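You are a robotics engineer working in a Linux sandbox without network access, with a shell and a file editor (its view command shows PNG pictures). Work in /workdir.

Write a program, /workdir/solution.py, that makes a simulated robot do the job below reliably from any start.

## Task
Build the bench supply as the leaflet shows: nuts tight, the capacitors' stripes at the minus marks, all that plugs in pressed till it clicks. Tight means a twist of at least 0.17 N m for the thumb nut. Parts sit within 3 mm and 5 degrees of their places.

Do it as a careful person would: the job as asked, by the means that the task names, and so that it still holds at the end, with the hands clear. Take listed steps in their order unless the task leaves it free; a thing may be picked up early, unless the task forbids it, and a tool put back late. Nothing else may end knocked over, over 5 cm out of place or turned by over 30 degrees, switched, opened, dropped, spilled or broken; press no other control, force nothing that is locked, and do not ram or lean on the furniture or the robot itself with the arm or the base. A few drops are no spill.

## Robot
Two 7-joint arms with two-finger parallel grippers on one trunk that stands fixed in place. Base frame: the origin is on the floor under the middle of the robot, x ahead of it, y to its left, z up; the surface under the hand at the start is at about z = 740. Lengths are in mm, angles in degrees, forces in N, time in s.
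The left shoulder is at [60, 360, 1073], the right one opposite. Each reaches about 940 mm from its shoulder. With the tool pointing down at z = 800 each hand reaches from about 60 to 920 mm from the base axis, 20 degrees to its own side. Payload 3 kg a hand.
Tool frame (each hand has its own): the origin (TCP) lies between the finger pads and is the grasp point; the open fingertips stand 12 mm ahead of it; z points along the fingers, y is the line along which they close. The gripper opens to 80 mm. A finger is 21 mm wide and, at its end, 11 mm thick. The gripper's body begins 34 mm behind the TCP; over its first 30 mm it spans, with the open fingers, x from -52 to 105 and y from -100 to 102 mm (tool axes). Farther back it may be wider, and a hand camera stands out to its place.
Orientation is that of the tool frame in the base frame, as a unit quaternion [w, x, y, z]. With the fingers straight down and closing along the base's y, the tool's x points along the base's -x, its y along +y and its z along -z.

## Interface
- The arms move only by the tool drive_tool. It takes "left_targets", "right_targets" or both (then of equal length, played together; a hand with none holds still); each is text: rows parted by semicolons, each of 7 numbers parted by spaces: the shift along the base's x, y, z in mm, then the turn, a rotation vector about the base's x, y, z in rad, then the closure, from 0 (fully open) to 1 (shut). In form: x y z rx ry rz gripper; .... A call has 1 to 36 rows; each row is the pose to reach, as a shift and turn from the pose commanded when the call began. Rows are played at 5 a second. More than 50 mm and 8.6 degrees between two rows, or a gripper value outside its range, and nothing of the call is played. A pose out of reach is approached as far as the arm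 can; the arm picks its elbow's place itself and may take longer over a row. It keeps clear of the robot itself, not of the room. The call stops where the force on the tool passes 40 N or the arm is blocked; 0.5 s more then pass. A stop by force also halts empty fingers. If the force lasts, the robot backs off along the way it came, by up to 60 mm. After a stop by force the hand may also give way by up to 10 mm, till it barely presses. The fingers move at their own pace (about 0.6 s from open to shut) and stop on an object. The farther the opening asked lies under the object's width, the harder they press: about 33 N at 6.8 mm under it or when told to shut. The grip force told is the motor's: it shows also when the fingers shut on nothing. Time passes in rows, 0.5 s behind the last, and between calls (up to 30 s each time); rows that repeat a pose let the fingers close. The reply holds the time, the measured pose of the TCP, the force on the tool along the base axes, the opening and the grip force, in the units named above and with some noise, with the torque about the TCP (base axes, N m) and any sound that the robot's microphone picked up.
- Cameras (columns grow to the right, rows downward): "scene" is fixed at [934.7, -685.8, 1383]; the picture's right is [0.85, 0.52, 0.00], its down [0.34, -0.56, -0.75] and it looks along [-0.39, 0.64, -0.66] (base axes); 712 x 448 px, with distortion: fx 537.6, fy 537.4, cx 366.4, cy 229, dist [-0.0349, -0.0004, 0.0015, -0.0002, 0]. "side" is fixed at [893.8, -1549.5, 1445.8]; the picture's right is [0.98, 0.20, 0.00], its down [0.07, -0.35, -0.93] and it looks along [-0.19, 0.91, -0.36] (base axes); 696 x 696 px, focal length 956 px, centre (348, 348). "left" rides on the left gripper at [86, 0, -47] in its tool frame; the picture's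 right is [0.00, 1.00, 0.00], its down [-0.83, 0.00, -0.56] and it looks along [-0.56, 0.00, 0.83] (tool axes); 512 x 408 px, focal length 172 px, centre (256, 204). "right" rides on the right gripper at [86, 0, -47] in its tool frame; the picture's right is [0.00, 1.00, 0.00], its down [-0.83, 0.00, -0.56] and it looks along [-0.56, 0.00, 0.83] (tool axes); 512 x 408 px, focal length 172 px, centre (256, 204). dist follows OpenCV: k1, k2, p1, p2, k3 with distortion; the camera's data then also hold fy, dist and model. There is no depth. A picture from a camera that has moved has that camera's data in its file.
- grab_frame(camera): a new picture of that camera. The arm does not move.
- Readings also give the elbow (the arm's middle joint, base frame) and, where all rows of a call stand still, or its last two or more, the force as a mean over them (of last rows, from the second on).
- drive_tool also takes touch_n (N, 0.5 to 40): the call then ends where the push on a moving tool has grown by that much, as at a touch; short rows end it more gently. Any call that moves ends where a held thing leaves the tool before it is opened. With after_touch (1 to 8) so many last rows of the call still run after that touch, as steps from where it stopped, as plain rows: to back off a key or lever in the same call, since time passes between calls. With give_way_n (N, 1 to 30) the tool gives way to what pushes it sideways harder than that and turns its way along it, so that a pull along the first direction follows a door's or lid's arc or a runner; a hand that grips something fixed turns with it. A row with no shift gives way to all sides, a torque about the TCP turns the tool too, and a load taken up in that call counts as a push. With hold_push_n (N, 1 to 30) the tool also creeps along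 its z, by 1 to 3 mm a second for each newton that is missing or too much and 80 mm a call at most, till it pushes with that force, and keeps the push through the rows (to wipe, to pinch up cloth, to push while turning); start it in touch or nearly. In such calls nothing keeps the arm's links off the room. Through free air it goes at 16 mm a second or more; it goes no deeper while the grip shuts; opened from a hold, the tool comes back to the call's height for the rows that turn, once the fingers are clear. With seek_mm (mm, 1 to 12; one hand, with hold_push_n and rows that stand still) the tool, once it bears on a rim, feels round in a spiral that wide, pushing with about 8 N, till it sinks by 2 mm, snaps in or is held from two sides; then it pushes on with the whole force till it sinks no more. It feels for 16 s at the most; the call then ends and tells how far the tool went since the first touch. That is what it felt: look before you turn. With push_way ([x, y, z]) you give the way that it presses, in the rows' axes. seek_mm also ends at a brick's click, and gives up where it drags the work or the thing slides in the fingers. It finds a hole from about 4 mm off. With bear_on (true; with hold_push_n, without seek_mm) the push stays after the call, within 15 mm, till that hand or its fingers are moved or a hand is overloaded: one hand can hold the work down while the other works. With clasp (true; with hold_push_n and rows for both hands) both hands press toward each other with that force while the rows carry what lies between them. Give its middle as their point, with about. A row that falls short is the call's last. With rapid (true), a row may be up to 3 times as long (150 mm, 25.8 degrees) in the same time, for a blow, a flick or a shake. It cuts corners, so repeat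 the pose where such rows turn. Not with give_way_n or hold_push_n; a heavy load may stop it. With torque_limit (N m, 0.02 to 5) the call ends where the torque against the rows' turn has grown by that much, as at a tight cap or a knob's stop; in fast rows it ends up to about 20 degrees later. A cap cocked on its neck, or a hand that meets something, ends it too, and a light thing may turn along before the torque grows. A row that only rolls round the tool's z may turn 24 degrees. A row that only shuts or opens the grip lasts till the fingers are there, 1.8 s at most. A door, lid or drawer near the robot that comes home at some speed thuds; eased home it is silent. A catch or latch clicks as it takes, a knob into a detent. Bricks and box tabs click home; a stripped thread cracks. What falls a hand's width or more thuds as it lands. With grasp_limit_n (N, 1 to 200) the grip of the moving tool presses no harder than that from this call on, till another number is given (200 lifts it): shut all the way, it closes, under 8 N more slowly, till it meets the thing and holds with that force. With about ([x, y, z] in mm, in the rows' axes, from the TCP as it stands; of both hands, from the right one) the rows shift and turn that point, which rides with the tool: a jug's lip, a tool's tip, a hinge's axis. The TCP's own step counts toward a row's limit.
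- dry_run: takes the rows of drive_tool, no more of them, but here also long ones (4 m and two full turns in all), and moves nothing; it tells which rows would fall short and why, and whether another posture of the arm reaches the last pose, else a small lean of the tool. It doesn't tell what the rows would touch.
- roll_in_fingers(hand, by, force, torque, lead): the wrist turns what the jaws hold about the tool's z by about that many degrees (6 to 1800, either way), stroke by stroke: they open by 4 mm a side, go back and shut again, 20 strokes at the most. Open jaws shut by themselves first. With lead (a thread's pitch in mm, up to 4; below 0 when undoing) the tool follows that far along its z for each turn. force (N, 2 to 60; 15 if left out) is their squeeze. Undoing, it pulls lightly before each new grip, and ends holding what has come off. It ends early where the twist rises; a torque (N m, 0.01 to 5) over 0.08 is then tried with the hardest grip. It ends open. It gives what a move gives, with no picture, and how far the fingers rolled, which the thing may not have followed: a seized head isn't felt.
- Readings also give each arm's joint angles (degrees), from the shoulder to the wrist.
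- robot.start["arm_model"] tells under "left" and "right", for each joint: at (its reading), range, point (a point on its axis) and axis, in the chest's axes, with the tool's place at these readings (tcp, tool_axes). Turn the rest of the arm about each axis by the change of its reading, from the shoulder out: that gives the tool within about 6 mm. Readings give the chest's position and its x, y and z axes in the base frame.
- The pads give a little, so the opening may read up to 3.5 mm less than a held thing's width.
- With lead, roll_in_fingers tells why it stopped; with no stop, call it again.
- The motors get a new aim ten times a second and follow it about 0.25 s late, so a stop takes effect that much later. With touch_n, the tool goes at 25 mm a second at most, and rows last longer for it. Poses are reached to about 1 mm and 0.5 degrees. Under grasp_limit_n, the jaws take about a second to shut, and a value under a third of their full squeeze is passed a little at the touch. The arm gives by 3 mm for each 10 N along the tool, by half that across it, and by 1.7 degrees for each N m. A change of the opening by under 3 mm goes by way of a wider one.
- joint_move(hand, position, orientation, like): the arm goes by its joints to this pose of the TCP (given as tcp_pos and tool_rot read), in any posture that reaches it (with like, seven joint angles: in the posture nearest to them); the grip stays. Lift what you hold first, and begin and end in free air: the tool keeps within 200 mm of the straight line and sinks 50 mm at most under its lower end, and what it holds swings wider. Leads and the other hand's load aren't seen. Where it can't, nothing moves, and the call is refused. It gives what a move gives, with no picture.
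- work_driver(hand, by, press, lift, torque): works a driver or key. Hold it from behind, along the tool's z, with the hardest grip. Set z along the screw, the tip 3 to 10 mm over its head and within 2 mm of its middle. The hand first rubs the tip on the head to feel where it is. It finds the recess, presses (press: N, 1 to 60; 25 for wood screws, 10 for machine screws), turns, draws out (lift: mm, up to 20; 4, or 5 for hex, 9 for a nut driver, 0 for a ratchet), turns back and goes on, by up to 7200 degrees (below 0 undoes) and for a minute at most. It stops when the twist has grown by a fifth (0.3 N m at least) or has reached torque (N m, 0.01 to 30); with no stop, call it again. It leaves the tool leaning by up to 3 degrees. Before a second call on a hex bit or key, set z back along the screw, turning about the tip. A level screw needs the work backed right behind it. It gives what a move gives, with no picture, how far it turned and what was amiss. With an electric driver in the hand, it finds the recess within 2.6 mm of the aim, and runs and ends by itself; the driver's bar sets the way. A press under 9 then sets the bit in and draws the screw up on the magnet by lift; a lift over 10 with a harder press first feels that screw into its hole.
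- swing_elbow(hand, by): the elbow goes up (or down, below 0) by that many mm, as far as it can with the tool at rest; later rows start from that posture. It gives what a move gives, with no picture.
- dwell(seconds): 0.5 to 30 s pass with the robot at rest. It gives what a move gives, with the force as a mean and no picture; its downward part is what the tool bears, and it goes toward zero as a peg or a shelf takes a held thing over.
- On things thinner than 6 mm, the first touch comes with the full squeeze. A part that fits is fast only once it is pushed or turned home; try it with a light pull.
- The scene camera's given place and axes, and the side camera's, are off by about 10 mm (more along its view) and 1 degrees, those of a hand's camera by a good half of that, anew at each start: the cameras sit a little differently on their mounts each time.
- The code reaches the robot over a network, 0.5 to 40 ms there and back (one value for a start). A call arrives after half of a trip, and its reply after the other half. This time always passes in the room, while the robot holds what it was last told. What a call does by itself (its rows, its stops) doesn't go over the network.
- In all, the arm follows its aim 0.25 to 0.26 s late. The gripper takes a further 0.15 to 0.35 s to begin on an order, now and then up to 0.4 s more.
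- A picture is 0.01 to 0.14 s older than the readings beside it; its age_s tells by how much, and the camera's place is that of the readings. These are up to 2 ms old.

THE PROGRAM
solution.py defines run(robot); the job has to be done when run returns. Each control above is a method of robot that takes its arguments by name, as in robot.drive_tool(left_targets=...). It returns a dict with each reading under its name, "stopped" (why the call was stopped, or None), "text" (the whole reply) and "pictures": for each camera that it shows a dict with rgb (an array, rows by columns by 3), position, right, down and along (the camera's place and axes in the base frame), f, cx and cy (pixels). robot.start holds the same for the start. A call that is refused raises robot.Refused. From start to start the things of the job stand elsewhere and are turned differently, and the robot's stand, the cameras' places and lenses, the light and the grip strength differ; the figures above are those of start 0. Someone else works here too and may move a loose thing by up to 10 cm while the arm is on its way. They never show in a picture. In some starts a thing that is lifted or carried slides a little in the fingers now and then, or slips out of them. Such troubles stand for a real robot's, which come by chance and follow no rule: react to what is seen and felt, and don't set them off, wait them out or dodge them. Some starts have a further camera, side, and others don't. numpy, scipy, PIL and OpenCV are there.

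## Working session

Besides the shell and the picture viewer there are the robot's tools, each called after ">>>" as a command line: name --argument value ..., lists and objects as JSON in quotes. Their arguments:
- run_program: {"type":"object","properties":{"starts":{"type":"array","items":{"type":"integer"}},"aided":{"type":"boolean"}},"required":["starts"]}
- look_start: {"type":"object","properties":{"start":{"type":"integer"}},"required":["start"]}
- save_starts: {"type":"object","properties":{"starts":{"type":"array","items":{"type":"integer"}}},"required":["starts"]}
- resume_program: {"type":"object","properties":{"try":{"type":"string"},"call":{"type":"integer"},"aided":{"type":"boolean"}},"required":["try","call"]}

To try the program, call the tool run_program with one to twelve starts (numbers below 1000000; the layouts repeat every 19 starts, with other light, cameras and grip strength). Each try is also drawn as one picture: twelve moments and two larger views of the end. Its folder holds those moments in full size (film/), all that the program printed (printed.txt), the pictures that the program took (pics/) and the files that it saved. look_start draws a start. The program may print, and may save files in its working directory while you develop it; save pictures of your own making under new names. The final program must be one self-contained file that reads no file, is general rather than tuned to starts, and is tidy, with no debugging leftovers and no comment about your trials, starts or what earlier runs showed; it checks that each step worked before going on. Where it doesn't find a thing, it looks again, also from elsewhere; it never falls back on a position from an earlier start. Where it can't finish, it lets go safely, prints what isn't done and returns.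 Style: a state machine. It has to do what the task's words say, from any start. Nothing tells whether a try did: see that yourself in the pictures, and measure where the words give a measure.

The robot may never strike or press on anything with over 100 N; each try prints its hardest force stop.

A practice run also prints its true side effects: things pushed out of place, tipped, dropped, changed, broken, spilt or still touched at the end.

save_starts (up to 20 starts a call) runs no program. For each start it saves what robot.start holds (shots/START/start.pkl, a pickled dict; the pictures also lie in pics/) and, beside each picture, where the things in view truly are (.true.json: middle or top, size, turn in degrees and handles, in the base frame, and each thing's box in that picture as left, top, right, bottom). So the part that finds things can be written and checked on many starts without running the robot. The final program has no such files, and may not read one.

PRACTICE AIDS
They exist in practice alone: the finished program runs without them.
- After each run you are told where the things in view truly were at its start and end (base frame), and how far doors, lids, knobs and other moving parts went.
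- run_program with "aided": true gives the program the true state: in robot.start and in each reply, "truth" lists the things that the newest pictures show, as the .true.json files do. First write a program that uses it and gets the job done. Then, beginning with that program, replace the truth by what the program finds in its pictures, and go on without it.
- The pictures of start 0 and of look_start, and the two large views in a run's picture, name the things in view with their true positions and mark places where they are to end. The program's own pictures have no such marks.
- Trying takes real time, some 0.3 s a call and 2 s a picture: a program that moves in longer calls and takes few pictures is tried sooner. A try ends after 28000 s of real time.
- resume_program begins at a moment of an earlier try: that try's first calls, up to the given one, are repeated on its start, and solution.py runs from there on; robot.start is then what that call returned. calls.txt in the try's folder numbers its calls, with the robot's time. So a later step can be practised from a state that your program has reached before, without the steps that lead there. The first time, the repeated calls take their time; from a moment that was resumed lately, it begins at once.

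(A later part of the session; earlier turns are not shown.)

```bash
cd /workdir && cat src/d_view.py src/e_find.py
```

```text
# ---------------------------------------------------------------- pictures

class View:
    """One picture of a hand camera, with the hand's pose and opening at that moment."""

    def __init__(self, picture, tool, opening, mount, bench_colour):
        self.rgb = np.ascontiguousarray(picture["rgb"])
        self.colours = self.rgb.astype(np.float32)
        self.focal = picture["f"]
        self.centre = np.array([picture["cx"], picture["cy"]]) - 0.5
        self.told = shift(*picture["position"])
        self.told[:3, :3] = Rotation.from_matrix(
            np.stack([picture["right"], picture["down"], picture["along"]], 1)).as_matrix()
        self.tool, self.opening, self.hand = tool, opening, HAND_BODY + fingers(opening)
        self.bench_colour = bench_colour
        self.remount(mount)

    def remount(self, mount):
        self.pose = self.told @ mount
        self.eye = self.pose[:3, 3]
        self.open = np.pad(np.ones(np.array(self.rgb.shape[:2]) - 8, np.uint8), 4)
        for solid in self.hand:
            pixels = self.project(carry(self.tool, solid.skin(20.0))).clip(-1e4, 1e4)
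            cv2.fillConvexPoly(self.open, cv2.convexHull(pixels.astype(np.int32)), 0)

    def project(self, points):
        local = (points - self.eye) @ self.pose[:3, :3]
        return local[..., :2] / np.maximum(local[..., 2:], 1.0) * self.focal + self.centre

    def shows(self, pixels):
        """Which pixels lie in the picture and off the hand."""
        return cv2.remap(self.open, pixels.astype(np.float32), None, cv2.INTER_NEAREST) > 0

    def worth(self, points):
        """Near and steep views of a place count for more."""
        way = (self.eye - points).astype(np.float32)
        return (200 * way[..., 2] / np.einsum("...i,...i", way, way)) ** 2

    def clear(self, points, things=()):
        """Which points neither the hand nor one of the things hides."""
        pixels = self.project(points)
        free = ((pixels >= 5) & (pixels < np.array(self.rgb.shape[1::-1]) - 5)).all(-1)
        middle = points.mean(0)
        spread = np.linalg.norm(points - middle, axis=1).max()
        near = [t for t in things if off_line(t.pose[:2, 3], middle[:2], self.eye[:2]) < t.kind.radius + spread]
        for solids, pose in [(self.hand, self.tool)] + [(t.kind.solids, t.pose) for t in near]:
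            back = inverse(pose)
            free &= ~hidden(solids, carry(back, points), carry(back, self.eye), 0.8)
        return free

    def sample(self, pixels):
        return cv2.remap(self.colours, pixels.astype(np.float32), None, cv2.INTER_CUBIC)


HAND_BODY = (Box((64, 204), -100, -34), Box((24, 36), -90, -42, (-42, 0)))


@cache
def fingers(opening):
    """The fingers in the tool frame."""
    return tuple(Box((21, outer - inner), low, high, (0, side * (opening + inner + outer) / 2))
                 for inner, outer, low, high in ((0, 11, -8, 12), (2, 17, -16, -2), (4, 22, -24, -10), (4, 27, -34, -20))
                 for side in (-1, 1))


def calibrate(views):
    """Finds how the camera really sits on its hand, from points seen in several of the views."""
    sift, found = cv2.SIFT_create(contrastThreshold=0.02, enable_precise_upscale=True), []
    mask = np.full(views[0].rgb.shape[:2], 255, np.uint8)
    mask[250:, :200] = mask[250:, 320:] = mask[350:] = 0
    for view in views:
        keys, looks = sift.detectAndCompute(cv2.cvtColor(view.rgb, cv2.COLOR_RGB2GRAY), mask)
        rays = np.c_[(np.array([k.pt for k in keys]) - view.centre) / view.focal, np.ones(len(keys))]
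        found.append((rays, np.sqrt(looks / looks.sum(1, keepdims=True))))
    pairs = [(i, j, found[i][0][a.queryIdx], found[j][0][a.trainIdx])
             for i, j in itertools.combinations(range(len(views)), 2)
             for a, b in cv2.BFMatcher().knnMatch(found[i][1], found[j][1], k=2)
             if a.distance < 0.72 * b.distance]
    first, second, rays_a, rays_b = map(np.array, zip(*pairs))

    def misses(x):
        poses = np.array([view.told for view in views]) @ moved(x)
        one, two = poses[first], poses[second]
        a = np.einsum("nij,nj->ni", one[:, :3, :3], rays_a)
        b = np.einsum("nij,nj->ni", two[:, :3, :3], rays_b)
        base, normal = two[:, :3, 3] - one[:, :3, 3], np.cross(a, b)
        lines = np.c_[np.einsum("nij,ni->nj", one[:, :3, :2], np.cross(b, base)),
                      np.einsum("nij,ni->nj", two[:, :3, :2], np.cross(base, a))]
        depths = [(np.cross(base, ray) * normal).sum(1) / ((normal ** 2).sum(1) + 1e-12) for ray in (b, a)]
        error = (base * normal).sum(1) / (np.linalg.norm(lines, axis=1) + 1e-9) * views[0].focal
        return error, (np.minimum(*depths) > 40) & (depths[0] < 1500), one[:, :3, 3] + a * depths[0][:, None]

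    x, scale = np.zeros(6), np.array([6, 6, 6, 1.1, 1.1, 1.1])
    for limit in (8, 3, 1.5, 0.8, 0.6):
        error, ahead, points = misses(x)
        good = ahead & (np.abs(error) < limit)
        x = least_squares(lambda x: np.r_[misses(x)[0][good], 0.2 * x / scale], x,
                          loss="soft_l1", f_scale=limit / 4, x_scale=scale).x
    return moved(x), points[good]


def edge_pixels(view, kind, pose, others):
    """The model's edge points that this view shows: points, pixels and normals in the picture."""
    eye = carry(inverse(pose), view.eye)
    edges = kind.edges(eye)
    edges = edges[~hidden(kind.solids, edges[:, :3], eye, -0.25)]
    points = carry(pose, edges[:, :3])
    pixels = view.project(points)
    tangents = view.project(carry(pose, edges[:, :3] + 0.1 * edges[:, 3:])) - pixels
    lengths = np.linalg.norm(tangents, axis=1)
    keep = view.clear(points, others) & (lengths > 0.015)
    normals = tangents[keep][:, ::-1] * (1, -1) / lengths[keep, None]
    return edges[keep, :3], pixels[keep], normals


def nearest_edges(view, pixels, normals, reach):
    """How far along each normal the picture has an edge, and how strong it is."""
    steps = np.arange(-reach - 1.5, reach + 1.6, 0.5)
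    lines = pixels[:, None] + steps[None, :, None] * normals[:, None]
    across = (normals[:, ::-1] * (-1, 1))[:, None]
    profile = sum(view.sample(lines + k * across) for k in (-1, 0, 1)) / 3
    slope = np.linalg.norm(profile[:, 3:] - profile[:, :-3], axis=2)
    offsets = (steps[3:] + steps[:-3]) / 2
    peaks = (slope[:, 1:-1] >= slope[:, 2:]) & (slope[:, 1:-1] >= slope[:, :-2])
    best = (np.sqrt(slope[:, 1:-1]) * peaks * np.exp(-0.5 * (offsets[1:-1] / reach) ** 2)).argmax(1) + 1
    rows = np.arange(len(pixels))
    before, top, after = (slope[rows, best + k] for k in (-1, 0, 1))
    fine = np.clip(0.25 * (before - after) / np.minimum(before - 2 * top + after, -1e-6), -0.5, 0.5)
    return offsets[best] + fine, top * peaks[rows, best - 1]


def match_edges(kind, pose_at, freedom, views, others, reaches):
    """Finds the values x at which the model, at pose_at(x, view), lies on the edges in the views.

    freedom tells how far each value may stray. Returns x and the share of edges borne out.
    """
    x, prior = np.zeros(len(freedom)), np.diag(0.5 / np.square(freedom))
    for reach in reaches:
        slopes, errors, strengths = [], [], []
        for view in views:
            points, pixels, normals = edge_pixels(view, kind, pose_at(x, view), others)
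            if len(points) < 5:
                continue
            error, strength = nearest_edges(view, pixels, normals, reach)
            nudged = [view.project(carry(pose_at(x + 0.01 * unit, view), points)) for unit in np.eye(len(x))]
            slopes.append(((np.array(nudged) - pixels) * normals).sum(2).T / 0.01)
            errors.append(error)
            strengths.append(strength)
        if not errors:
            return x, 0.0
        slope, error = np.vstack(slopes), np.concatenate(errors)
        trust, step = np.clip((np.concatenate(strengths) - 8) / 25, 0, 1), 0 * x
        for _ in range(6):
            weight = trust / (1 + ((error - slope @ step) / (0.3 * reach)) ** 2) ** 2
            step = np.linalg.solve(slope.T @ (slope * weight[:, None]) + prior,
                                   slope.T @ (weight * error) - prior @ x)
        x = x + step
    return x, float(np.mean((np.abs(error - slope @ step) < 0.8) & (trust > 0.1)))


def fit(kind, pose, views, others=(), freedom=None, axes=None, reaches=(4, 3, 2, 1.5, 1.5)):
    """The pose near this one that the views bear out best, and the share of its edges that they do.

    freedom tells how far it may shift along and turn about the axes; without it, it stays standing.
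    """
    freedom = np.array(freedom or (20, 20, 0, 0, 0, 20 if kind.period else 0), float)
    axes = shift(*pose[:3, 3]) if axes is None else axes
    local, free = inverse(axes) @ pose, np.eye(6)[freedom > 0]

    def pose_at(x, _):
        return axes @ moved(x @ free) @ local

    x, share = match_edges(kind, pose_at, freedom[freedom > 0], views, others, reaches)
    return pose_at(x, None), share


def refine_mount(views, thing):
    """The last correction to a camera's mount, from a known thing that stands on the bench."""
    def pose_at(x, view):
        return view.pose @ inverse(view.pose @ moved(x[:6])) @ thing.pose @ placed(x[6], x[7], 0, x[8])

    freedom = (1, 1, 2, 0.2, 0.2, 0.2, 20, 20, 20)
    return moved(match_edges(thing.kind, pose_at, freedom, views, (), (4, 3, 2, 1.5, 1.5, 1.5))[0][:6])


# ---------------------------------------------------------------- finding things

class Area:
    """A level patch of the bench as all the views together show it from above."""

    def __init__(self, views, frame, half, step=1.0):
        self.views, self.frame, self.step = views, frame, step
        self.grid = np.stack(np.meshgrid(*[np.arange(-h, h, step) for h in half]), -1)
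        self.fields = {}

    def points(self, height):
        return carry(self.frame, np.dstack([self.grid, np.full(self.grid.shape[:2], height)]))

    def edge_field(self, height):
        """At each place, the direction (as twice its angle) and sureness of an edge at that height."""
        if height not in self.fields:
            points = self.points(height).astype(np.float32)
            total, weights = 0.0, 1e-9
            for view in self.views:
                pixels = view.project(points)
                weight = view.worth(points) * cv2.erode(view.shows(pixels).astype(np.float32), None)
                picture = view.sample(pixels)
                gx, gy = (cv2.Sobel(picture, cv2.CV_32F, *order) for order in ((1, 0), (0, 1)))
                xx, yy, xy = (np.einsum("ijk,ijk->ij", a, b) for a, b in ((gx, gx), (gy, gy), (gx, gy)))
                total = total + np.array([xx - yy, 2 * xy]) * (weight / (xx + yy + 70 ** 2))
                weights = weights + weight
            self.fields[height] = (total / weights).astype(np.float32)
        return self.fields[height]

    def scores(self, kind, rest, yaw):
        """How well the part's outline lies on the edges, for each place of its middle."""
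        outline, size = kind.outline, math.ceil(kind.radius / self.step) + 1
        cells = np.rint(carry(turn("z", yaw), outline[:, :3])[:, :2] / self.step).astype(int) + size
        doubled = 2 * (np.arctan2(outline[:, 4], outline[:, 3]) + math.radians(yaw))
        total, heights = 0.0, 3 * np.rint((rest + outline[:, 2]) / 3)
        for height in np.unique(heights):
            level = heights == height
            if level.mean() < 0.1:
                continue
            for edges, wave in zip(self.edge_field(height), (np.cos, np.sin)):
                stencil = np.zeros((2 * size + 1,) * 2, np.float32)
                np.add.at(stencil, (cells[level, 1], cells[level, 0]), -wave(doubled[level]))
                total = total + cv2.filter2D(edges, -1, stencil, borderType=cv2.BORDER_CONSTANT)
        return total / len(outline)

    def candidates(self, kind, rest, count):
        """The poses where the part's outline fits best."""
        turns = math.ceil(math.radians(kind.period) * kind.radius / (3 * self.step)) or 1
        yaws = np.arange(turns) * kind.period / turns
        scores = np.array([self.scores(kind, rest, yaw) for yaw in yaws])
        best, which = scores.max(0), scores.argmax(0)
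        peaks = np.argwhere(best >= cv2.dilate(best, np.ones((9, 9))))
        peaks = peaks[np.argsort(-best[tuple(peaks.T)])][:count]
        return [self.frame @ placed(*self.grid[i, j], rest, yaws[which[i, j]]) for i, j in peaks]


def colour_of(points, views, others=()):
    """The colour of these points in each view that shows them, and the worth of those views."""
    colours, weights = [], []
    for view in views:
        shown = points[view.clear(points, others)]
        if len(shown) > len(points) / 3:
            red, green, blue = np.log(np.median(view.sample(view.project(shown)[None])[0], axis=0).clip(0) + 4)
            colours.append(np.array([red - green, blue - green, (red + green + blue) / 3]) - view.bench_colour)
            weights.append(float(view.worth(shown).mean()))
    return np.reshape(colours, (-1, 3)), np.array(weights)


def likeness(kind, pose, views, others):
    """From 0 to 1: whether the part's top has its colour at this pose."""
    colours, weights = colour_of(carry(pose, kind.face[:, :3]), views, others)
    spread = np.r_[0.13 + 0.3 * np.abs(kind.colour[:2]), 0.55]
    alike = np.exp(-0.5 * (((colours - kind.colour) / spread) ** 2).sum(1))
    return float(alike @ weights / (weights.sum() + 1e-12))


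def judge(kind, pose, views, others):
    """Fits the part near this pose; returns the pose and, from 0 to 1, how sure it is to be there."""
    face = carry(pose, kind.face[:, :3])
    views = sorted(views, key=lambda view: -view.worth(face).mean() * view.clear(face, others).mean())[:6]
    if likeness(kind, pose, views, others) < 0.03:
        return pose, 0.0
    pose, share = fit(kind, pose, views, others, reaches=(3, 2, 1.5))
    return pose, share * likeness(kind, pose, views, others) ** 0.3


def search(kind, rest, area, others):
    """All the places in the area where such a part may stand at that height, the surest first."""
    found = []
    for pose in area.candidates(kind, rest, 30 if kind.radius < 50 else 8):
        body = carry(pose, kind.skin[kind.skin[:, 2] > 1])
        if all(thing.gap(body).min() > -4.5 for thing in others):
            turns = (0, 180) if kind.period == 360 else (0,)
            found += [judge(kind, pose @ turn("z", yaw), area.views, others) for yaw in turns]
    return sorted(found, key=lambda entry: -entry[1])


def find_leaflet(points, front):
    """The steep plane that most of the points lie on: its normal toward front and a point on it."""
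    points = points[(points[:, 2] > TABLE + 20) & (points[:, 2] < TABLE + 300)]
    best, chance = points[:0], np.random.default_rng(0)
    for _ in range(400 if len(points) > 30 else 0):
        a, b, c = points[chance.choice(len(points), 3, replace=False)]
        normal = np.cross(b - a, c - a)
        normal /= np.linalg.norm(normal) + 1e-9
        near = points[np.abs((points - a) @ normal) < 2]
        if 0.1 < abs(normal[2]) < 0.8 and len(near) > len(best):
            best = near
    if len(best) < 30:
        return None
    middle = best.mean(0)
    normal = np.linalg.svd(best - middle, full_matrices=False)[2][2]
    return normal * np.sign((front - middle) @ normal), middle


def stripe_contrast(pose, views, others):
    """How much paler a capacitor at this pose is on its -y side than next to it."""
    bearings = np.radians(np.array([-50, -40, -8, 0, 8, 40, 50]) - 90)
    ways = np.c_[np.cos(bearings), np.sin(bearings), 0 * bearings] @ pose[:3, :3].T
    side = pose[:3, 3] + 10.9 * ways + np.arange(10, 30, 4)[:, None, None] * UP
    total, weights = 0.0, 0.05
    for view in views:
        sight = (view.eye - side[2, 3]) / np.linalg.norm(view.eye - side[2, 3])
        flanks = [i for i in (0, 1, 5, 6) if ways[i] @ sight > 0.3]
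        if flanks and ways[3] @ sight > 0.35 and view.clear(side.reshape(-1, 3), others).all():
            colours = np.log(view.sample(view.project(side)).clip(0) + 4)
            pale = np.median(colours[..., 2] - 0.6 * colours[..., 0], axis=0)
            total += (ways[3] @ sight) * (pale[2:5].min() - pale[flanks].mean())
            weights += ways[3] @ sight
    return total / weights


def dial_yaw(thing, views, others):
    """The yaw of the meter, counted so that its letter, which is below the middle, stands upright."""
    below, above = (colour_of(carry(thing.pose, circle(1.2, 28.3, (0, y))[:, :3]), views, others) for y in (-4, 4))
    brightness = [colours[:, 2] @ weights / (weights.sum() + 1e-12) for colours, weights in (below, above)]
    return yaw_of(thing.pose) + 180 * (brightness[0] > brightness[1])
```

```bash
cd /workdir && cat src/f_arm.py src/g_bench.py src/h_plan.py
```

```text
# ---------------------------------------------------------------- an arm

CAMERA = np.array([86.0, 0.0, -47.0])
MOST_ROWS = 36
DOWN = [0, 0, -1]


class Trouble(Exception):
    """Something did not go as it should."""


def tip_depth(lean):
    """How far the lowest corner of the fingertips is under the TCP."""
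    return 12 * math.cos(math.radians(lean)) + 10.5 * abs(math.sin(math.radians(lean)))


def closure_for(opening):
    return float(np.clip(1 - opening / 80, 0, 1))


def steps_for(way, stride, turning=8.0):
    return max(np.linalg.norm(way[:3]) / stride, np.linalg.norm(way[3:]) / turning)


def eased(steps):
    """The shares of a way of so many full steps at which the rows lie, slow at both ends."""
    count = math.ceil(steps) + 2 if steps > 2 else math.ceil(1.5 * steps + 0.01)
    speeds = np.minimum(np.minimum(np.arange(count), np.arange(count)[::-1]) + 1, 3)
    return np.cumsum(speeds) / speeds.sum()


class Arm:
    """One arm with its hand and camera. Every move is worked out from the measured pose."""

    def __init__(self, robot, side, sounds):
        self.robot, self.side, self.sounds = robot, side, sounds
        self.outward = 1 if side == "left" else -1
        self.shoulder = np.array([60.0, 360.0 * self.outward, 1073.0])
        self.home = shift(350, 400 * self.outward, 1050) @ pointing_down(0)
        self.mount, self.bench_colour = np.eye(4), np.zeros(3)
        self.read(robot.start)
        self.closure = 0.0

    def read(self, reply):
        w, x, y, z = reply[self.side + "_tool_rot"]
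        self.pose = shift(*reply[self.side + "_tcp_pos"])
        self.pose[:3, :3] = Rotation.from_quat([x, y, z, w]).as_matrix()
        self.opening = reply[self.side + "_opening"]
        self.force = np.array(reply[self.side + "_wrist_force"])
        self.text, self.stopped = reply.get("text", ""), reply.get("stopped")
        self.listen(reply)

    def listen(self, reply):
        self.sounds += re.findall(r"\b(snap|pop)\b", " ".join(re.findall("heard:.*", reply.get("text", ""))))
        return reply

    def to_wrist(self, pose):
        """The way from the shoulder to the wrist, with the tool at this pose."""
        return pose[:3, 3] - 207 * pose[:3, 2] - self.shoulder

    def wrist(self, pose):
        """About where the wrist's cross joint is, which sits off the tool's axis; z is that joint's axis."""
        way = self.to_wrist(pose) @ pose[:3, :3]
        middle = 45 * self.outward
        roll = middle + np.clip(wrap(math.degrees(math.atan2(way[1], -way[0])) - middle), -162, 162)
        return pose @ placed(0, 0, -207, -roll) @ shift(88) @ turn("x", 90)

    def spare_reach(self, pose):
        """How much farther the arm could stretch at this pose of the tool."""
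        return 719 - float(np.linalg.norm(self.wrist(pose)[:3, 3] - self.shoulder))

    def easy_yaw(self, pose):
        """The yaw at which the last joint is in the middle of its range, with the tool here."""
        way = self.to_wrist(pose)
        return math.degrees(math.atan2(way[1], way[0])) - 45 * self.outward

    def spare_turn(self, pose):
        return 164 - abs(wrap(heading_of(pose)[0] - self.easy_yaw(pose)))

    def stance(self, pose):
        """A pose as x, y, z, yaw and lean, the yaw counted the way round that the last joint allows."""
        (yaw, lean), easy = heading_of(pose), self.easy_yaw(pose)
        return np.array([*pose[:3, 3], easy + wrap(yaw - easy), lean])

    def line(self, start, goal, stride=40.0, turning=8.0):
        """The rows from start to goal."""
        first, way = self.stance(start), self.stance(goal) - self.stance(start)
        shares = eased(max(steps_for(way, stride, turning), angle(start, goal) / turning))
        if np.abs(way[3:]).max() < 20:
            return [between(start, goal, share) for share in shares]
        return [shift(*v[:3]) @ pointing_down(*v[3:]) for v in first + shares[:-1, None] * way] + [goal]

    def rows(self, poses, closures=None):
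        closures = closures or [self.closure] * len(poses)
        rows = [[*(pose[:3, 3] - self.pose[:3, 3]), *twist(self.pose, pose), closure]
                for pose, closure in zip(poses, closures)]
        return {self.side + "_targets": "; ".join(" ".join(f"{value:.4f}" for value in row) for row in rows)}

    def reaches(self, goals):
        """Whether the arm could go through the goals in straight lines."""
        legs = [self.line(*ends) for ends in zip([self.pose, *goals], goals)]
        poses = [row for leg in legs for row in leg[::-8][::-1]]
        try:
            return "fall short" not in self.listen(self.robot.dry_run(**self.rows(poses)))["text"]
        except self.robot.Refused:
            return False

    def drive(self, poses, closures=None, **options):
        """Plays the poses as rows; tells whether they ran to their end."""
        for first in range(0, len(poses), MOST_ROWS):
            self.read(self.robot.drive_tool(**self.rows(poses[first:first + MOST_ROWS], closures), **options))
            if self.stopped or "out of reach" in self.text:
                return False
        return True

    def glide(self, *goals, stride=40.0, **options):
        """Goes through the goals in straight lines; tells whether it got to the last."""
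        rows = [row for ends in zip([self.pose, *goals], goals) for row in self.line(*ends, stride)]
        return self.drive(rows if options else rows + rows[-1:], **options)

    def press(self, force, depth):
        """Goes straight down till it presses with this force, by depth at most, and lets off again."""
        self.glide(raised(self.pose, -depth), stride=1.5, touch_n=force)

    def seek(self):
        """Feels round for the hole that the part in hand has just missed."""
        self.drive([self.pose] * 2, hold_push_n=10, push_way=DOWN, seek_mm=4)

    def set_opening(self, opening, **options):
        self.closure = closure_for(opening)
        self.drive([self.pose] * 2, **options)

    def view(self, reply):
        return View(reply["pictures"][self.side], self.pose, self.opening, self.mount, self.bench_colour)

    def look(self):
        return self.view(self.listen(self.robot.grab_frame(camera=self.side)))


# ---------------------------------------------------------------- the bench

# What there is to find: the kind, how many, and how high above the bench they stand.
STOCK = ((BOARD, 1, 12), (PANEL, 1, 0), (RING, 1, 0), (DISC, 1, 0), (SINK, 1, 32), (RELAY, 1, 32),
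         (FUSE, 1, 32), (CAPACITOR, 2, 11), (RECTIFIER, 1, 11), (METER, 1, 0), (NUT, 3, 0), (SPACER, 2, 0),
         (FAN, 1, 0), (RED_KNOB, 1, 0), (BLUE_KNOB, 1, 0), (HIGH_RACK, 1, 0), (LOW_RACK, 1, 0), (TEST_RIG, 1, 0))
FURNITURE = (HIGH_RACK, LOW_RACK, TEST_RIG)
SURE, LIKELY = 0.5, 0.38

# The rest of the hand in the tool frame: its middle, the camera and the wrist.
HAND_BULK = (Box((30, 60), -40, -29.5), Box((73, 50), -90, -34, (68.5, 0)), Box((110, 110), -260, -100))
WRIST = Cylinder(62, -60, 132)
HAND_CORNERS = np.vstack([solid.skin(500.0) for solid in HAND_BODY + HAND_BULK])


def find_chassis(views):
    """The pose of the chassis, from single views that need not be exact; None if they do not show it."""
    for view in views:
        area = Area([view], shift(550, 0, TABLE), (400, 600), 4.0)
        fits = [fit(CHASSIS, pose, [view], freedom=(20, 20, 20, 3, 3, 20)) for pose in area.candidates(CHASSIS, 0, 3)]
        pose, share = max(fits, key=lambda entry: entry[1])
        if share > 0.6:
            return placed(*pose[:2, 3], TABLE, yaw_of(pose))
    return None


class Bench:
    """What is known of the things on the bench."""

    def __init__(self, chassis):
        self.chassis, self.things, self.leaflet, self.cleared = chassis, [chassis], None, []

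    def all(self, kind):
        return [thing for thing in self.things if thing.kind is kind]

    def loose(self, kind):
        return [thing for thing in self.all(kind) if thing.base is None]

    def others(self, thing):
        return [other for other in self.things if other is not thing]

    def missing(self):
        return [kind for kind, count, _ in STOCK if kind not in FURNITURE and len(self.all(kind)) < count]

    def move(self, thing, pose):
        """Notes a new pose of the thing, and of all that is built on it."""
        for rider in self.things:
            if rider.base is thing:
                self.move(rider, pose @ inverse(thing.pose) @ rider.pose)
        thing.pose = pose

    def take_stock(self, views, least):
        """Searches the views for all that is not yet known."""
        areas = [Area(views, self.chassis.pose @ shift(60, 50), (470, 230), step) for step in (1.3, 2.6)]
        known = len(self.things)
        for kind, count, rest in STOCK:
            if len(self.all(kind)) == count:
                continue
            for pose, sureness in search(kind, rest, areas[kind.radius > 50], self.things):
                enough = sureness > (0.25 if kind in FURNITURE else least)
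                if enough and len(self.all(kind)) < count and all(distance(pose, t.pose) > 12 for t in self.all(kind)):
                    self.things.append(Thing(kind, pose))
        for thing in self.things[known:]:
            self.orient(thing, views)

    def review(self, views):
        """Forgets the loose things that the views show to be gone, and searches for all that is missing."""
        for thing in [t for t in self.things[1:] if t.base is None and t.kind not in FURNITURE]:
            others = self.others(thing)
            in_sight = colour_of(carry(thing.pose, thing.kind.face[:, :3]), views, others)[1].sum() > 1
            if in_sight and judge(thing.kind, thing.pose, views, others)[1] < 0.25:
                self.things.remove(thing)
        self.take_stock(views, LIKELY)

    def orient(self, thing, views):
        """Settles the turn that the outline leaves open. Parts pinned in a rack lie along it."""
        kind, place, others = thing.kind, thing.pose[:3, 3], self.others(thing)
        along, yaw = yaw_of(self.chassis.pose), yaw_of(thing.pose)
        racks = [yaw_of(t.pose) for t in others if t.kind in FURNITURE and t.gap(place[None])[0] < 2]
        if kind is CAPACITOR:
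            yaws = racks[0] + np.array([0, 180]) if racks else np.arange(0, 360, 5)
            contrast, yaw = max((stripe_contrast(placed(*place, yaw), views, others), yaw) for yaw in yaws)
            if contrast < 0.4:
                self.things.remove(thing)
        elif kind is METER:
            yaw = dial_yaw(thing, views, others)
        elif kind.period == 180:
            yaw = along + wrap((racks[0] if racks and abs(wrap(racks[0] - yaw, 180)) < 6 else yaw) - along, 180)
        thing.pose = placed(*place, yaw)

    def obstacles(self, without):
        return np.vstack([thing.skin() for thing in self.others(without)])

    def before_leaflet(self, points):
        return ((points - self.leaflet[1]) @ self.leaflet[0]).min() if self.leaflet else math.inf

    def room(self, arm, tool, opening, obstacles, most):
        """How far the hand stays from the obstacles, the bench and the leaflet at this pose.

        What is lower than the fingertips does not count for the fingers.
        """
        corners = carry(tool, HAND_CORNERS)
        tips = carry(tool, [(x, y, 12) for x in (-10.5, 10.5) for y in (-opening / 2 - 11, opening / 2 + 11)])
        gaps = [most, corners[:, 2].min() - TABLE - 4, self.before_leaflet(np.vstack([corners, tips]))]
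        wrist = arm.wrist(tool)
        for solids, pose, lowest, span in ((HAND_BODY + HAND_BULK, tool, corners[:, 2].min() - most, 230),
                                           (fingers(opening), tool, tips[:, 2].min() - 1, 90),
                                           ((WRIST,), wrist, wrist[2, 3] - 100 - most, 170)):
            near = (obstacles[:, 2] > lowest) & (np.abs(obstacles[:, :2] - pose[:2, 3]) < span).all(1)
            points = carry(inverse(pose), obstacles[near])
            gaps += [solid.gap(points).min(initial=most) for solid in solids]
        return float(min(gaps))

    def passes(self, arm, tool, load, obstacles):
        """Whether the hand and its load (points in the tool frame) are well above all that is near."""
        points = carry(tool, load)
        near = (np.abs(obstacles[:, :2] - tool[:2, 3]) < np.abs(points[:, :2] - tool[:2, 3]).max(0) + 35).all(1)
        return (points[:, 2].min() > obstacles[near, 2].max(initial=TABLE + 35) + 14
                and self.before_leaflet(points) > 15 and self.room(arm, tool, 80.0, obstacles, 15.0) > 14)

    def free_spots(self, without):
        """The places that parts were taken from, those with the most room around them first."""
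        obstacles = self.obstacles(without)[:, :2]
        return sorted(self.cleared, key=lambda spot: -min(np.linalg.norm(obstacles - spot[:2], axis=1).min(),
                                                          self.before_leaflet(spot) - 60))


# ---------------------------------------------------------------- the leaflet's steps, and how to take hold

@dataclass
class Grip:
    """Where the fingers take a part: how low their tips reach, its width there, and the hand's yaws.

    With a skew the hand comes at that angle to the part, which turns as the fingers shut.
    """
    tip: float
    width: float
    yaws: tuple = None
    at: tuple = (0, 0)
    leans: tuple = (0, -10, 10, -17, 17, -24, 24, -31, -38, -45)
    cost: float = 0.0
    skew: float = 0.0

    def pose(self, yaw, lean):
        return shift(*self.at, self.tip + tip_depth(lean)) @ pointing_down(yaw, lean)


ACROSS, ALONG = (0, 180), (90, -90)
FLAT = (-38, -45, -52, -59)
GRIPS = {
    SPACER: [Grip(3, 14), Grip(7, 14, cost=0.15)],
    RING: [Grip(19.5, 58.4, leans=(0,))],
    DISC: [Grip(5, 17.4)],
    BOARD: [Grip(3.5, 20, ALONG, (-78, -25), (0, 10, -10))],
    NUT: [Grip(9.5, 24)],
    CAPACITOR: [Grip(15, 21.8), Grip(24, 21.8, cost=0.1)],
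    RELAY: [Grip(5, 25.6, ACROSS)],
    RECTIFIER: [Grip(3, 21.4, ACROSS)],
    SINK: [Grip(24, 49.8, ACROSS)],
    FUSE: [Grip(2.5, 16.4)],
    FAN: [Grip(24, 12, ALONG), Grip(24, 41, ACROSS), Grip(29, 41, ACROSS, leans=FLAT, cost=0.05),
          *[Grip(27, 12, (yaw,), (0, yaw / 10), FLAT, 0.1, skew) for yaw in ALONG for skew in (0, -12, 12, -24, 24)]],
    PANEL: [Grip(34, 19, ACROSS, (0, 60.6))],
    METER: [Grip(tip, width, yaws, cost=cost) for tip, cost in ((18.5, 0), (22, 0.15))
            for width, yaws in ((42.7, ALONG), (37, ACROSS))],
    RED_KNOB: [Grip(3, 20.2), Grip(8, 20.2, cost=0.1)],
    BLUE_KNOB: [Grip(3, 20.2), Grip(8, 20.2, cost=0.1)],
}


class Fixing(Enum):
    REST = "stands loose on the bench"
    STACK = "slides into its place"
    SCREW = "is screwed down a stud"
    PLUG = "is pressed in till it clicks"
    CLIP = "is set in its window and pushed home"


@dataclass(eq=False)
class Step:
    """A part's seat on its base, how far above the seat it begins to enter, and what holds it there."""
    number: int
    kind: Kind
    base: Kind
    seat: np.ndarray
    entry: float
    fixing: Fixing
    troubles: int = 0
    rested: bool = False

    @property
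    def any_turn(self):
        return self.fixing is Fixing.REST or (self.kind.period == 0 and self.kind is not CAPACITOR)


def leaflet_steps():
    return [
        *[Step(2, SPACER, CHASSIS, shift(*at, 9), 33, Fixing.STACK) for at in SHORT_STUDS],
        Step(2, RING, CHASSIS, shift(*TALL_STUD, 10), 59, Fixing.STACK),
        Step(3, BOARD, CHASSIS, shift(-37, -43, 23), 19, Fixing.STACK),
        Step(3, DISC, CHASSIS, shift(*TALL_STUD, 40), 29, Fixing.STACK),
        *[Step(4, NUT, CHASSIS, shift(*at, 25), 17, Fixing.SCREW) for at in SHORT_STUDS],
        Step(4, NUT, CHASSIS, shift(*TALL_STUD, 52), 17, Fixing.SCREW),
        *[Step(5, CAPACITOR, BOARD, shift(x, 0, 10), 7, Fixing.PLUG) for x in SOCKETS[1:3]],
        Step(6, RELAY, BOARD, shift(SOCKETS[3], 0, 10), 7, Fixing.PLUG),
        Step(6, RECTIFIER, BOARD, shift(SOCKETS[0], 0, 10), 7, Fixing.PLUG),
        Step(7, FUSE, CHASSIS, shift(*FUSE_HOLDER, 43), 27, Fixing.PLUG),
        Step(7, SINK, CHASSIS, shift(*SINK_SEAT, 17), 7, Fixing.PLUG),
        Step(7, FAN, CHASSIS, shift(*FAN_SLOT, 9), 13, Fixing.STACK),
        Step(8, PANEL, CHASSIS, shift(101, 0, 9), 8, Fixing.PLUG),
        Step(9, METER, PANEL, shift(*WINDOW, 27), 16, Fixing.CLIP),
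        Step(10, RED_KNOB, PANEL, shift(*SHAFTS[0], 46), 10, Fixing.PLUG),
        Step(10, BLUE_KNOB, PANEL, shift(*SHAFTS[1], 46), 10, Fixing.PLUG),
    ]


@dataclass
class Hold:
    """A pose of the hand on a part: how comfortable it is, up to 1, and how wide the fingers can open."""
    yaw: float
    stance: np.ndarray
    ease: float
    opening: float


@dataclass
class Plan:
    """One way to carry a part to the seat of a step."""
    score: float
    step: Step
    arm: Arm
    thing: Thing
    grip: Grip
    lean: float
    pick: Hold
    end: Hold

    @property
    def grasp(self):
        """The tool's pose on the part while it is carried."""
        return self.grip.pose(self.pick.yaw, self.lean)

    @property
    def approach(self):
        """The tool's pose in the room as the fingers shut."""
        return self.thing.pose @ self.grip.pose(self.pick.yaw + self.grip.skew, self.lean)

    @property
    def seat(self):
        """The part's pose on its base, with the turn that it gets there."""
        return self.step.seat @ turn("z", self.end.yaw - self.pick.yaw)


def good_holds(bench, arm, tools, width, obstacles):
    """Those of the tool's poses, given by yaw, that the arm reaches without touching anything."""
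    holds = []
    for yaw, tool in tools.items():
        reach, options = min(1.0, arm.spare_reach(tool) / 25, (arm.spare_turn(tool) + 15) / 30), []
        for play in (6, 4, 2.5) if reach > 0 else ():
            room = bench.room(arm, tool, width + 2 * play, obstacles, 10.0)
            if room > 1:
                options.append((min(reach, (room - 1) / 7) - 0.04 * (6 - play), width + 2 * play))
            if not -3 < room < 8:
                break
        if options:
            holds.append(Hold(yaw, arm.stance(tool), *max(options)))
    return holds


def plans(bench, arms, thing, step, thorough=False):
    """The ways to carry the thing to the step's seat, the best first."""
    found, obstacles = [], bench.obstacles(thing)
    goal = bench.all(step.base)[0].pose @ step.seat
    choices = [(grip.cost + 0.006 * abs(lean), grip, lean) for grip in GRIPS[thing.kind] for lean in grip.leans]
    for (cost, grip, lean), arm in itertools.product(sorted(choices, key=lambda choice: choice[0]), arms):
        if not thorough and any(plan.score > 0.95 - cost for plan in found):
            break
        span = grip.width + 41 * abs(math.sin(math.radians(grip.skew)))
        tools = {yaw: thing.pose @ grip.pose(yaw + grip.skew, lean) for yaw in grip.yaws or range(0, 360, 10)}
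        picks = good_holds(bench, arm, tools, span, obstacles)
        yaws = range(0, 360, 15) if step.any_turn and picks else [pick.yaw for pick in picks]
        ends = good_holds(bench, arm, {yaw: goal @ grip.pose(yaw, lean) for yaw in yaws}, grip.width, obstacles)
        now = arm.stance(arm.pose)
        for pick, end in itertools.product(picks, ends):
            if step.any_turn or pick.yaw == end.yaw:
                effort = steps_for(pick.stance - now, 40) + steps_for(end.stance - pick.stance, 40)
                score = min(pick.ease, end.ease) + 0.1 * (pick.ease + end.ease - 2) - cost - 0.002 * effort
                found.append(Plan(score, step, arm, thing, grip, lean, pick, end))
    return sorted(found, key=lambda plan: -plan.score)


def fingertip_on(bench, arms, thing):
    """An arm and a pose with its shut fingertips on top of the thing, or None."""
    obstacles, (x, y) = bench.obstacles(thing), GRIPS[thing.kind][0].at
    top = Grip(thing.kind.face[0, 2], 0, at=(x, y))
    for lean, arm in itertools.product((0, -17, -31), arms):
        tools = {yaw: thing.pose @ top.pose(yaw, lean) for yaw in range(0, 360, 30)}
        holds = [hold for hold in good_holds(bench, arm, tools, 0, obstacles) if hold.ease > 0.5]
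        if holds:
            return arm, min((tools[hold.yaw] for hold in holds), key=lambda tool: angle(tool, arm.pose))
    return None
```

```bash
cd /workdir && cat src/i_job.py
```

```text
# ---------------------------------------------------------------- the job

# Where each hand's camera looks from, in the chassis's frame: x, y, z, yaw from that frame's y, and lean.
VIEWPOINTS = {
    "right": ((190, 60, 190, -90, 0), (200, 90, 200, -50, 10), (230, -80, 250, 0, 0), (250, -210, 170, 0, 0),
              (170, -70, 210, 0, 25), (50, 20, 220, 0, -15), (100, -40, 190, 60, 0), (200, 130, 200, 140, -15),
              (310, 100, 210, 140, -25)),
    "left": ((-230, -120, 250, 0, 0), (-255, -130, 170, 0, 0), (-145, -72, 190, 0, 25), (-5, -60, 190, 0, 0),
             (-60, 90, 220, 0, -20), (-195, 50, 170, 0, 0), (-275, 30, 190, -60, 0), (-145, 10, 190, -90, 0),
             (-145, 110, 190, -130, 0))}
MOST_TROUBLES = 6
TIGHT = 0.25
# How far above its seat a part may still be when it has gone in.
SEATED = {Fixing.STACK: 1.5, Fixing.SCREW: 8, Fixing.PLUG: 4, Fixing.CLIP: 6}


class State(Enum):
    SURVEY = "survey"
    CHOOSE = "choose"
    SEARCH = "search"
    PICK = "pick"
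    CARRY = "carry"
    INSERT = "insert"
    FASTEN = "fasten"
    RELEASE = "release"
    PRESS = "press"
    CHECK = "check"
    RECOVER = "recover"
    GIVE_UP = "give_up"
    FINISH = "finish"
    DONE = "done"


class Job:
    """The state machine. Each state is a method that returns the next state or raises Trouble."""

    def __init__(self, robot):
        self.robot, self.sounds = robot, []
        self.arms = [Arm(robot, side, self.sounds) for side in ("right", "left")]
        self.todo, self.blocked, self.plugged = leaflet_steps(), [], []
        self.bench = self.plan = self.held = None

    @property
    def arm(self):
        """The arm in use; the other one waits at its home."""
        return self.arms[0]

    def run(self):
        state = State.SURVEY
        while state is not State.DONE:
            try:
                state = getattr(self, state.value)()
            except (Trouble, self.robot.Refused) as trouble:
                print(f"{state.value}: {trouble}")
                state = {State.GIVE_UP: State.FINISH, State.FINISH: State.DONE}.get(state, State.RECOVER)

    # -------- states

    def survey(self):
        """Finds the chassis, then looks all round it with each hand, which also calibrates the cameras."""
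        glimpses = [arm.view(self.robot.start) for arm in self.arms]
        for arm in self.arms:
            arm.glide(arm.home)
        pose = find_chassis(glimpses)
        if pose is None:
            pose = find_chassis(self.overviews())
        if pose is None:
            raise Trouble("the chassis is not to be seen")
        bench = Bench(Thing(CHASSIS, pose))
        views, points = [], []
        for arm in self.arms:
            self.use(arm)
            own = [self.look_from(bench.chassis.pose, *viewpoint) for viewpoint in VIEWPOINTS[arm.side]]
            points.append(self.calibrate(own, bench.chassis))
            views += own
        bench.chassis.pose = fit(CHASSIS, bench.chassis.pose, views)[0]
        bench.leaflet = find_leaflet(np.vstack(points), bench.chassis.pose[:3, 3])
        bench.take_stock(views, SURE)
        self.bench = bench
        return State.CHOOSE

    def choose(self):
        """Plans the next step. A part that is awkward to bring in one go is first put on a free spot."""
        self.plan = None
        if not self.todo:
            return State.FINISH
        step, bench = self.todo[0], self.bench
        if not bench.loose(step.kind):
            return State.SEARCH
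        self.plan = self.best_plan([step])
        if step.kind.stands and (self.plan is None or self.plan.score < 0.4) and step.kind is not RING:
            spots = bench.free_spots(bench.loose(step.kind)[0])[:2]
            rests = [Step(step.number, step.kind, CHASSIS, inverse(bench.chassis.pose) @ shift(*spot), 0, Fixing.REST)
                     for spot in spots]
            detour = None if step.rested else self.best_plan(rests)
            if detour and (self.plan is None or self.plan.end.ease < 0.5 or detour.score > self.plan.score + 0.2):
                self.plan = detour
        if self.plan is None:
            raise Trouble(f"there is no way to take the {step.kind.name}")
        return State.PICK

    def search(self):
        """Looks over the bench again for what has been moved or lost."""
        kind, bench, views = self.todo[0].kind, self.bench, []
        for arm in list(self.arms):
            self.use(arm)
            views += [self.look_from(bench.chassis.pose, *viewpoint) for viewpoint in VIEWPOINTS[arm.side]]
            bench.review(views)
            if bench.loose(kind):
                return State.CHOOSE
        raise Trouble(f"the {kind.name} is not to be found")

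    def pick(self):
        """Looks at the part from close by, takes it and lifts it."""
        plan, thing = self.plan, self.plan.thing
        self.use(plan.arm)
        arm = self.arm
        arm.closure = closure_for(plan.pick.opening)
        self.travel(raised(plan.approach, 45))
        pose, sureness = judge(thing.kind, thing.pose, [arm.look()], self.bench.others(thing))
        if sureness < 0.3:
            self.bench.things.remove(thing)
            raise Trouble(f"the {thing.kind.name} is no longer where it was")
        thing.pose = pose
        if not all(arm.glide(raised(plan.approach, height), stride=stride, touch_n=5)
                   for height, stride in ((4, 8), (0, 3))):
            self.blocked.append(plan.approach)
            raise Trouble(f"something is in the way to the {thing.kind.name}")
        arm.set_opening(0, grasp_limit_n=200)
        if not self.grips():
            raise Trouble(f"the fingers did not get the {thing.kind.name}")
        x, _, z = (inverse(arm.pose) @ thing.pose @ plan.grasp)[:3, 3]
        self.held = shift(x, 0, z) @ inverse(plan.grasp)
        if abs(pose[2, 3] - TABLE) < 1:
            self.bench.cleared.append(pose[:3, 3])
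        if not arm.glide(raised(arm.pose, 8 - thing.kind.skin[:, 2].min()), stride=5):
            raise Trouble(f"the {thing.kind.name} did not come up")
        return State.CARRY

    def carry(self):
        """Brings the part over its seat and looks at both."""
        step = self.plan.step
        self.travel(raised(self.goal(), step.entry + 25))
        view = self.arm.look()
        self.check_hold(view)
        if step.fixing is not Fixing.REST:
            self.check_base(view)
        return State.INSERT

    def insert(self):
        """Lowers the part into its seat, feeling for the way in where it lands on a rim."""
        arm, step = self.arm, self.plan.step
        for height, stride in ((8, 6), (4, 2), (1.5, 2)):
            arm.glide(raised(self.goal(), step.entry + height), stride=stride, touch_n=4)
        clicks, floor = self.clicks(), 3 if step.fixing is Fixing.CLIP else -4
        arm.glide(raised(self.goal(), floor), stride=2, touch_n=4)
        if step.fixing is Fixing.REST:
            return State.RELEASE

        def seated():
            return (self.height() < SEATED[step.fixing]
                    and (step.fixing is not Fixing.PLUG or self.clicks() > clicks))

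        for force in (8, 13, 19):
            if not seated():
                arm.press(force, self.height() - floor + (force / 2 if floor < 0 else 0))
            if not seated() and self.height() > step.entry - 3:
                arm.seek()
                if not seated() and self.height() > step.entry - 3:
                    break
        if not (seated() and self.grips()):
            raise Trouble(f"the {step.kind.name} did not go in")
        return State.FASTEN if step.fixing is Fixing.SCREW else State.RELEASE

    def fasten(self):
        """Spins the nut down with a light grip, stroke by stroke, then tightens it with a hard one."""
        arm, seat = self.arm, self.base().pose @ self.plan.step.seat
        height, snug = max(self.height(), 0), False
        seat[:2, 3] = (arm.pose @ self.held)[:2, 3]
        self.held = None
        for _ in range(20):
            start = shift(*seat[:3, 3] + (height + 23) * UP) @ pointing_down(0)
            start = start @ turn("z", -arm.easy_yaw(start) - 140)
            arm.set_opening(33)
            if not arm.drive(arm.line(arm.pose, start, turning=22), rapid=True):
                raise Trouble("the hand cannot turn round the nut")
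            arm.set_opening(0, grasp_limit_n=200 if snug else 12)
            if not self.grips():
                raise Trouble("the nut is not on its stud")
            angles = np.arange(2, 61, 2) if snug else np.arange(22, 287, 22)
            arm.drive([arm.pose @ shift(z=a / 360) @ turn("z", a) for a in angles], torque_limit=TIGHT if snug else 0.1)
            resisted = "torque grew" in arm.text
            if snug and resisted:
                return State.RELEASE
            height, snug = max(height - angles[-1] / 360, 0), resisted
        raise Trouble("the nut does not get tight")

    def release(self):
        """Lets go and draws the hand up."""
        arm, plan = self.arm, self.plan
        resting = plan.step.fixing is Fixing.REST
        plan.thing.pose = arm.pose @ self.held if resting else self.base().pose @ plan.seat
        self.held = None
        arm.set_opening(plan.end.opening)
        arm.glide(raised(arm.pose, 10), stride=5)
        arm.glide(raised(arm.pose, 30))
        if plan.step.fixing in (Fixing.PLUG, Fixing.CLIP):
            self.plugged.append(plan.thing)
        return State.PRESS if self.clicks() < len(self.plugged) else State.CHECK

    def press(self):
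        """Pushes on what is plugged in, the latest first, till every catch has been heard to take."""
        for thing in self.plugged[::-1]:
            found = fingertip_on(self.bench, self.arms, thing)
            if found:
                self.use(found[0])
                arm, tool = found
                arm.closure = 1.0
                self.travel(raised(tool, 20))
                arm.glide(raised(tool, 6), stride=5, touch_n=4)
                for force in (4, 9, 15):
                    if self.clicks() < len(self.plugged):
                        arm.press(force, arm.pose[2, 3] - tool[2, 3] + 2 + force / 2)
                arm.glide(raised(arm.pose, 30), stride=10)
            if self.clicks() >= len(self.plugged):
                return State.CHECK
        raise Trouble("a catch has not clicked")

    def check(self):
        """Looks whether the part sits where it should."""
        step, thing, bench = self.plan.step, self.plan.thing, self.bench
        view = self.arm.look()
        if step.fixing is Fixing.REST:
            thing.pose = placed(*thing.pose[:2, 3], TABLE, yaw_of(thing.pose))
            self.todo[0].rested = True
            return State.CHOOSE
        pose, sureness = judge(thing.kind, thing.pose, [view], bench.others(thing))
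        thing.base = self.base()
        self.todo.remove(step)
        return State.CHOOSE

    def recover(self):
        """Backs off after trouble, and goes on with the part still in hand or else from a new look."""
        self.todo[0].troubles += 1
        if self.todo[0].troubles > MOST_TROUBLES:
            return State.GIVE_UP
        if self.bench is None:
            return State.SURVEY
        arm = self.arm
        if self.held is not None and self.grips():
            arm.glide(raised(arm.pose, max(self.plan.step.entry + 5 - self.height(), 2)), stride=4)
            return State.CARRY
        if self.held is not None:
            self.bench.things.remove(self.plan.thing)
        self.held = None
        if self.plan:
            arm.set_opening(self.plan.pick.opening)
        arm.glide(raised(arm.pose, 40), stride=10)
        return State.SEARCH

    def give_up(self):
        """Puts down what the hand holds."""
        if self.held is not None and self.grips():
            arm, thing = self.arm, self.plan.thing
            spot = self.bench.free_spots(thing)[0]
            goal = placed(*spot, yaw_of(arm.pose @ self.held)) @ inverse(self.held)
            self.travel(raised(goal, 50))
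            arm.glide(raised(goal, -5), stride=3, touch_n=4)
            self.held = None
            arm.set_opening(self.plan.end.opening)
        return State.FINISH

    def finish(self):
        """Tells what is not done, and takes the hand away."""
        for step in self.todo:
            print(f"not done: step {step.number}, the {step.kind.name} that {step.fixing.value}")
        self.travel(self.arm.home)
        return State.DONE

    # -------- moving

    def use(self, arm):
        """Only one arm is over the bench at a time."""
        if arm is not self.arm:
            self.travel(self.arm.home)
            self.arms = self.arms[::-1]

    def travel(self, goal):
        """Goes up, across and down to the goal, as low as is clear of everything."""
        arm, goals = self.arm, [goal]
        if self.bench:
            load, thing = np.vstack([finger.skin(100.0) for finger in fingers(round(arm.opening))[:2]]), None
            if self.held is not None:
                thing = self.plan.thing
                load = np.vstack([load, carry(self.held, thing.kind.skin)])
            obstacles = self.bench.obstacles(thing)
            for height in TABLE + np.arange(60, 300, 12):
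                start, end = (raised(pose, max(height - pose[2, 3], 0)) for pose in (arm.pose, goal))
                if all(self.bench.passes(arm, pose, load, obstacles) for pose in [start] + arm.line(start, end)):
                    break
            goals = [pose for pose, near in ((start, arm.pose), (end, goal)) if distance(pose, near) > 1] + goals
        if not arm.glide(*goals):
            raise Trouble("the arm was stopped on its way")

    def best_plan(self, steps):
        """The best plan for one of these steps that the arm can really follow."""
        for thorough in (False, True):
            found = [plan for step in steps for thing in self.bench.loose(step.kind)
                     for plan in plans(self.bench, self.arms, thing, step, thorough)
                     if not any(distance(plan.approach, pose) < 6 and angle(plan.approach, pose) < 12
                                for pose in self.blocked)]
            tried = []
            for plan in sorted(found, key=lambda plan: -plan.score):
                end = self.bench.all(plan.step.base)[0].pose @ plan.seat @ plan.grasp
                if len(tried) > 15 or any(angle(plan.approach, a) < 5 and angle(end, b) < 60 for a, b in tried):
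                    continue
                tried.append((plan.approach, end))
                over, above = raised(plan.approach, 90), raised(end, 90)
                self.use(plan.arm)
                if plan.arm.reaches([over, plan.approach, over, above, end]):
                    return plan
        return None

    # -------- looking and feeling

    def look_from(self, frame, x, y, z, yaw, lean):
        """A picture with the camera at this place in the frame, facing yaw from the frame's y."""
        self.arm.closure = 0.0
        tool = frame @ shift(x, y, z) @ pointing_down(90 + yaw, lean) @ shift(*-CAMERA)
        if distance(tool, self.arm.pose) > 0 and self.arm.pose[2, 3] < TABLE + 100:
            self.arm.glide(raised(self.arm.pose, TABLE + 120 - self.arm.pose[2, 3]))
        self.arm.glide(tool)
        return self.arm.look()

    def overviews(self):
        """Pictures from high above the bench, one after the other."""
        for y, yaw in itertools.product((0, -200, 200), (-45, -90)):
            yield self.look_from(shift(z=TABLE), 450, y, 330, yaw, 0)

    def calibrate(self, views, chassis):
        """Learns the mount and the colour cast of the camera in use; returns the points found on the way."""
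        arm = self.arm
        for view in views:
            view.remount(np.eye(4))
            view.bench_colour = np.zeros(3)
        mount, points = calibrate(views)
        for view in views:
            view.remount(mount)
        chassis.pose = fit(CHASSIS, chassis.pose, views, reaches=(8, 6, 4, 3, 2))[0]
        arm.mount = mount @ refine_mount(views, chassis)
        for view in views:
            view.remount(arm.mount)
        around = np.vstack([rectangle((300 + gap, 190 + gap), 0)[:, :3] for gap in (0, 20, 40)])
        arm.bench_colour = np.median(colour_of(carry(chassis.pose, around), views, [chassis])[0], axis=0)
        for view in views:
            view.bench_colour = arm.bench_colour
        return points

    def base(self):
        return self.bench.all(self.plan.step.base)[0]

    def goal(self):
        """The tool's pose at which the part in hand sits in its seat."""
        return self.base().pose @ self.plan.seat @ inverse(self.held)

    def height(self):
        """How far the part in hand is above its seat."""
        return (self.arm.pose @ self.held)[2, 3] - (self.base().pose @ self.plan.seat)[2, 3]

    def clicks(self):
        """How many catches have taken and not let go again."""
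        return self.sounds.count("snap") - self.sounds.count("pop")

    def grips(self):
        return self.arm.closure == 1 and -4 < self.arm.opening - self.plan.grip.width < 3

    def check_hold(self, view):
        """Sees how the part lies in the fingers."""
        arm, thing = self.arm, self.plan.thing
        if not self.grips():
            raise Trouble(f"the {thing.kind.name} is no longer in the fingers")
        others, believed = self.bench.others(thing), arm.pose @ self.held
        level = placed(*believed[:3, 3], heading_of(arm.pose)[0])
        pose, share = fit(thing.kind, believed, [view], others, (3, 0.7, 0, 0, 0, 2 * (thing.kind.period == 360)), level)
        slid, slid_share = fit(thing.kind, believed, [view], others, (6, 0.7, 6, 0, 10, 2), arm.pose)
        if slid_share > share + 0.15 and distance(slid, believed) > 2.5:
            pose = slid
        thing.pose, self.held = pose, inverse(arm.pose) @ pose

    def check_base(self, view):
        """Sees where the chassis stands now, and the board or panel on it if the part is to go there."""
        bench, base = self.bench, self.base()
        pose, share = fit(CHASSIS, bench.chassis.pose, [view], bench.others(bench.chassis))
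        if share < 0.35:
            raise Trouble("the chassis is no longer where it was")
        bench.move(bench.chassis, pose)
        if base is not bench.chassis:
            bench.move(base, fit(base.kind, base.pose, [view], bench.others(base), (1, 1, 0, 0, 0, 0.6))[0])


def run(robot):
    Job(robot).run()
```

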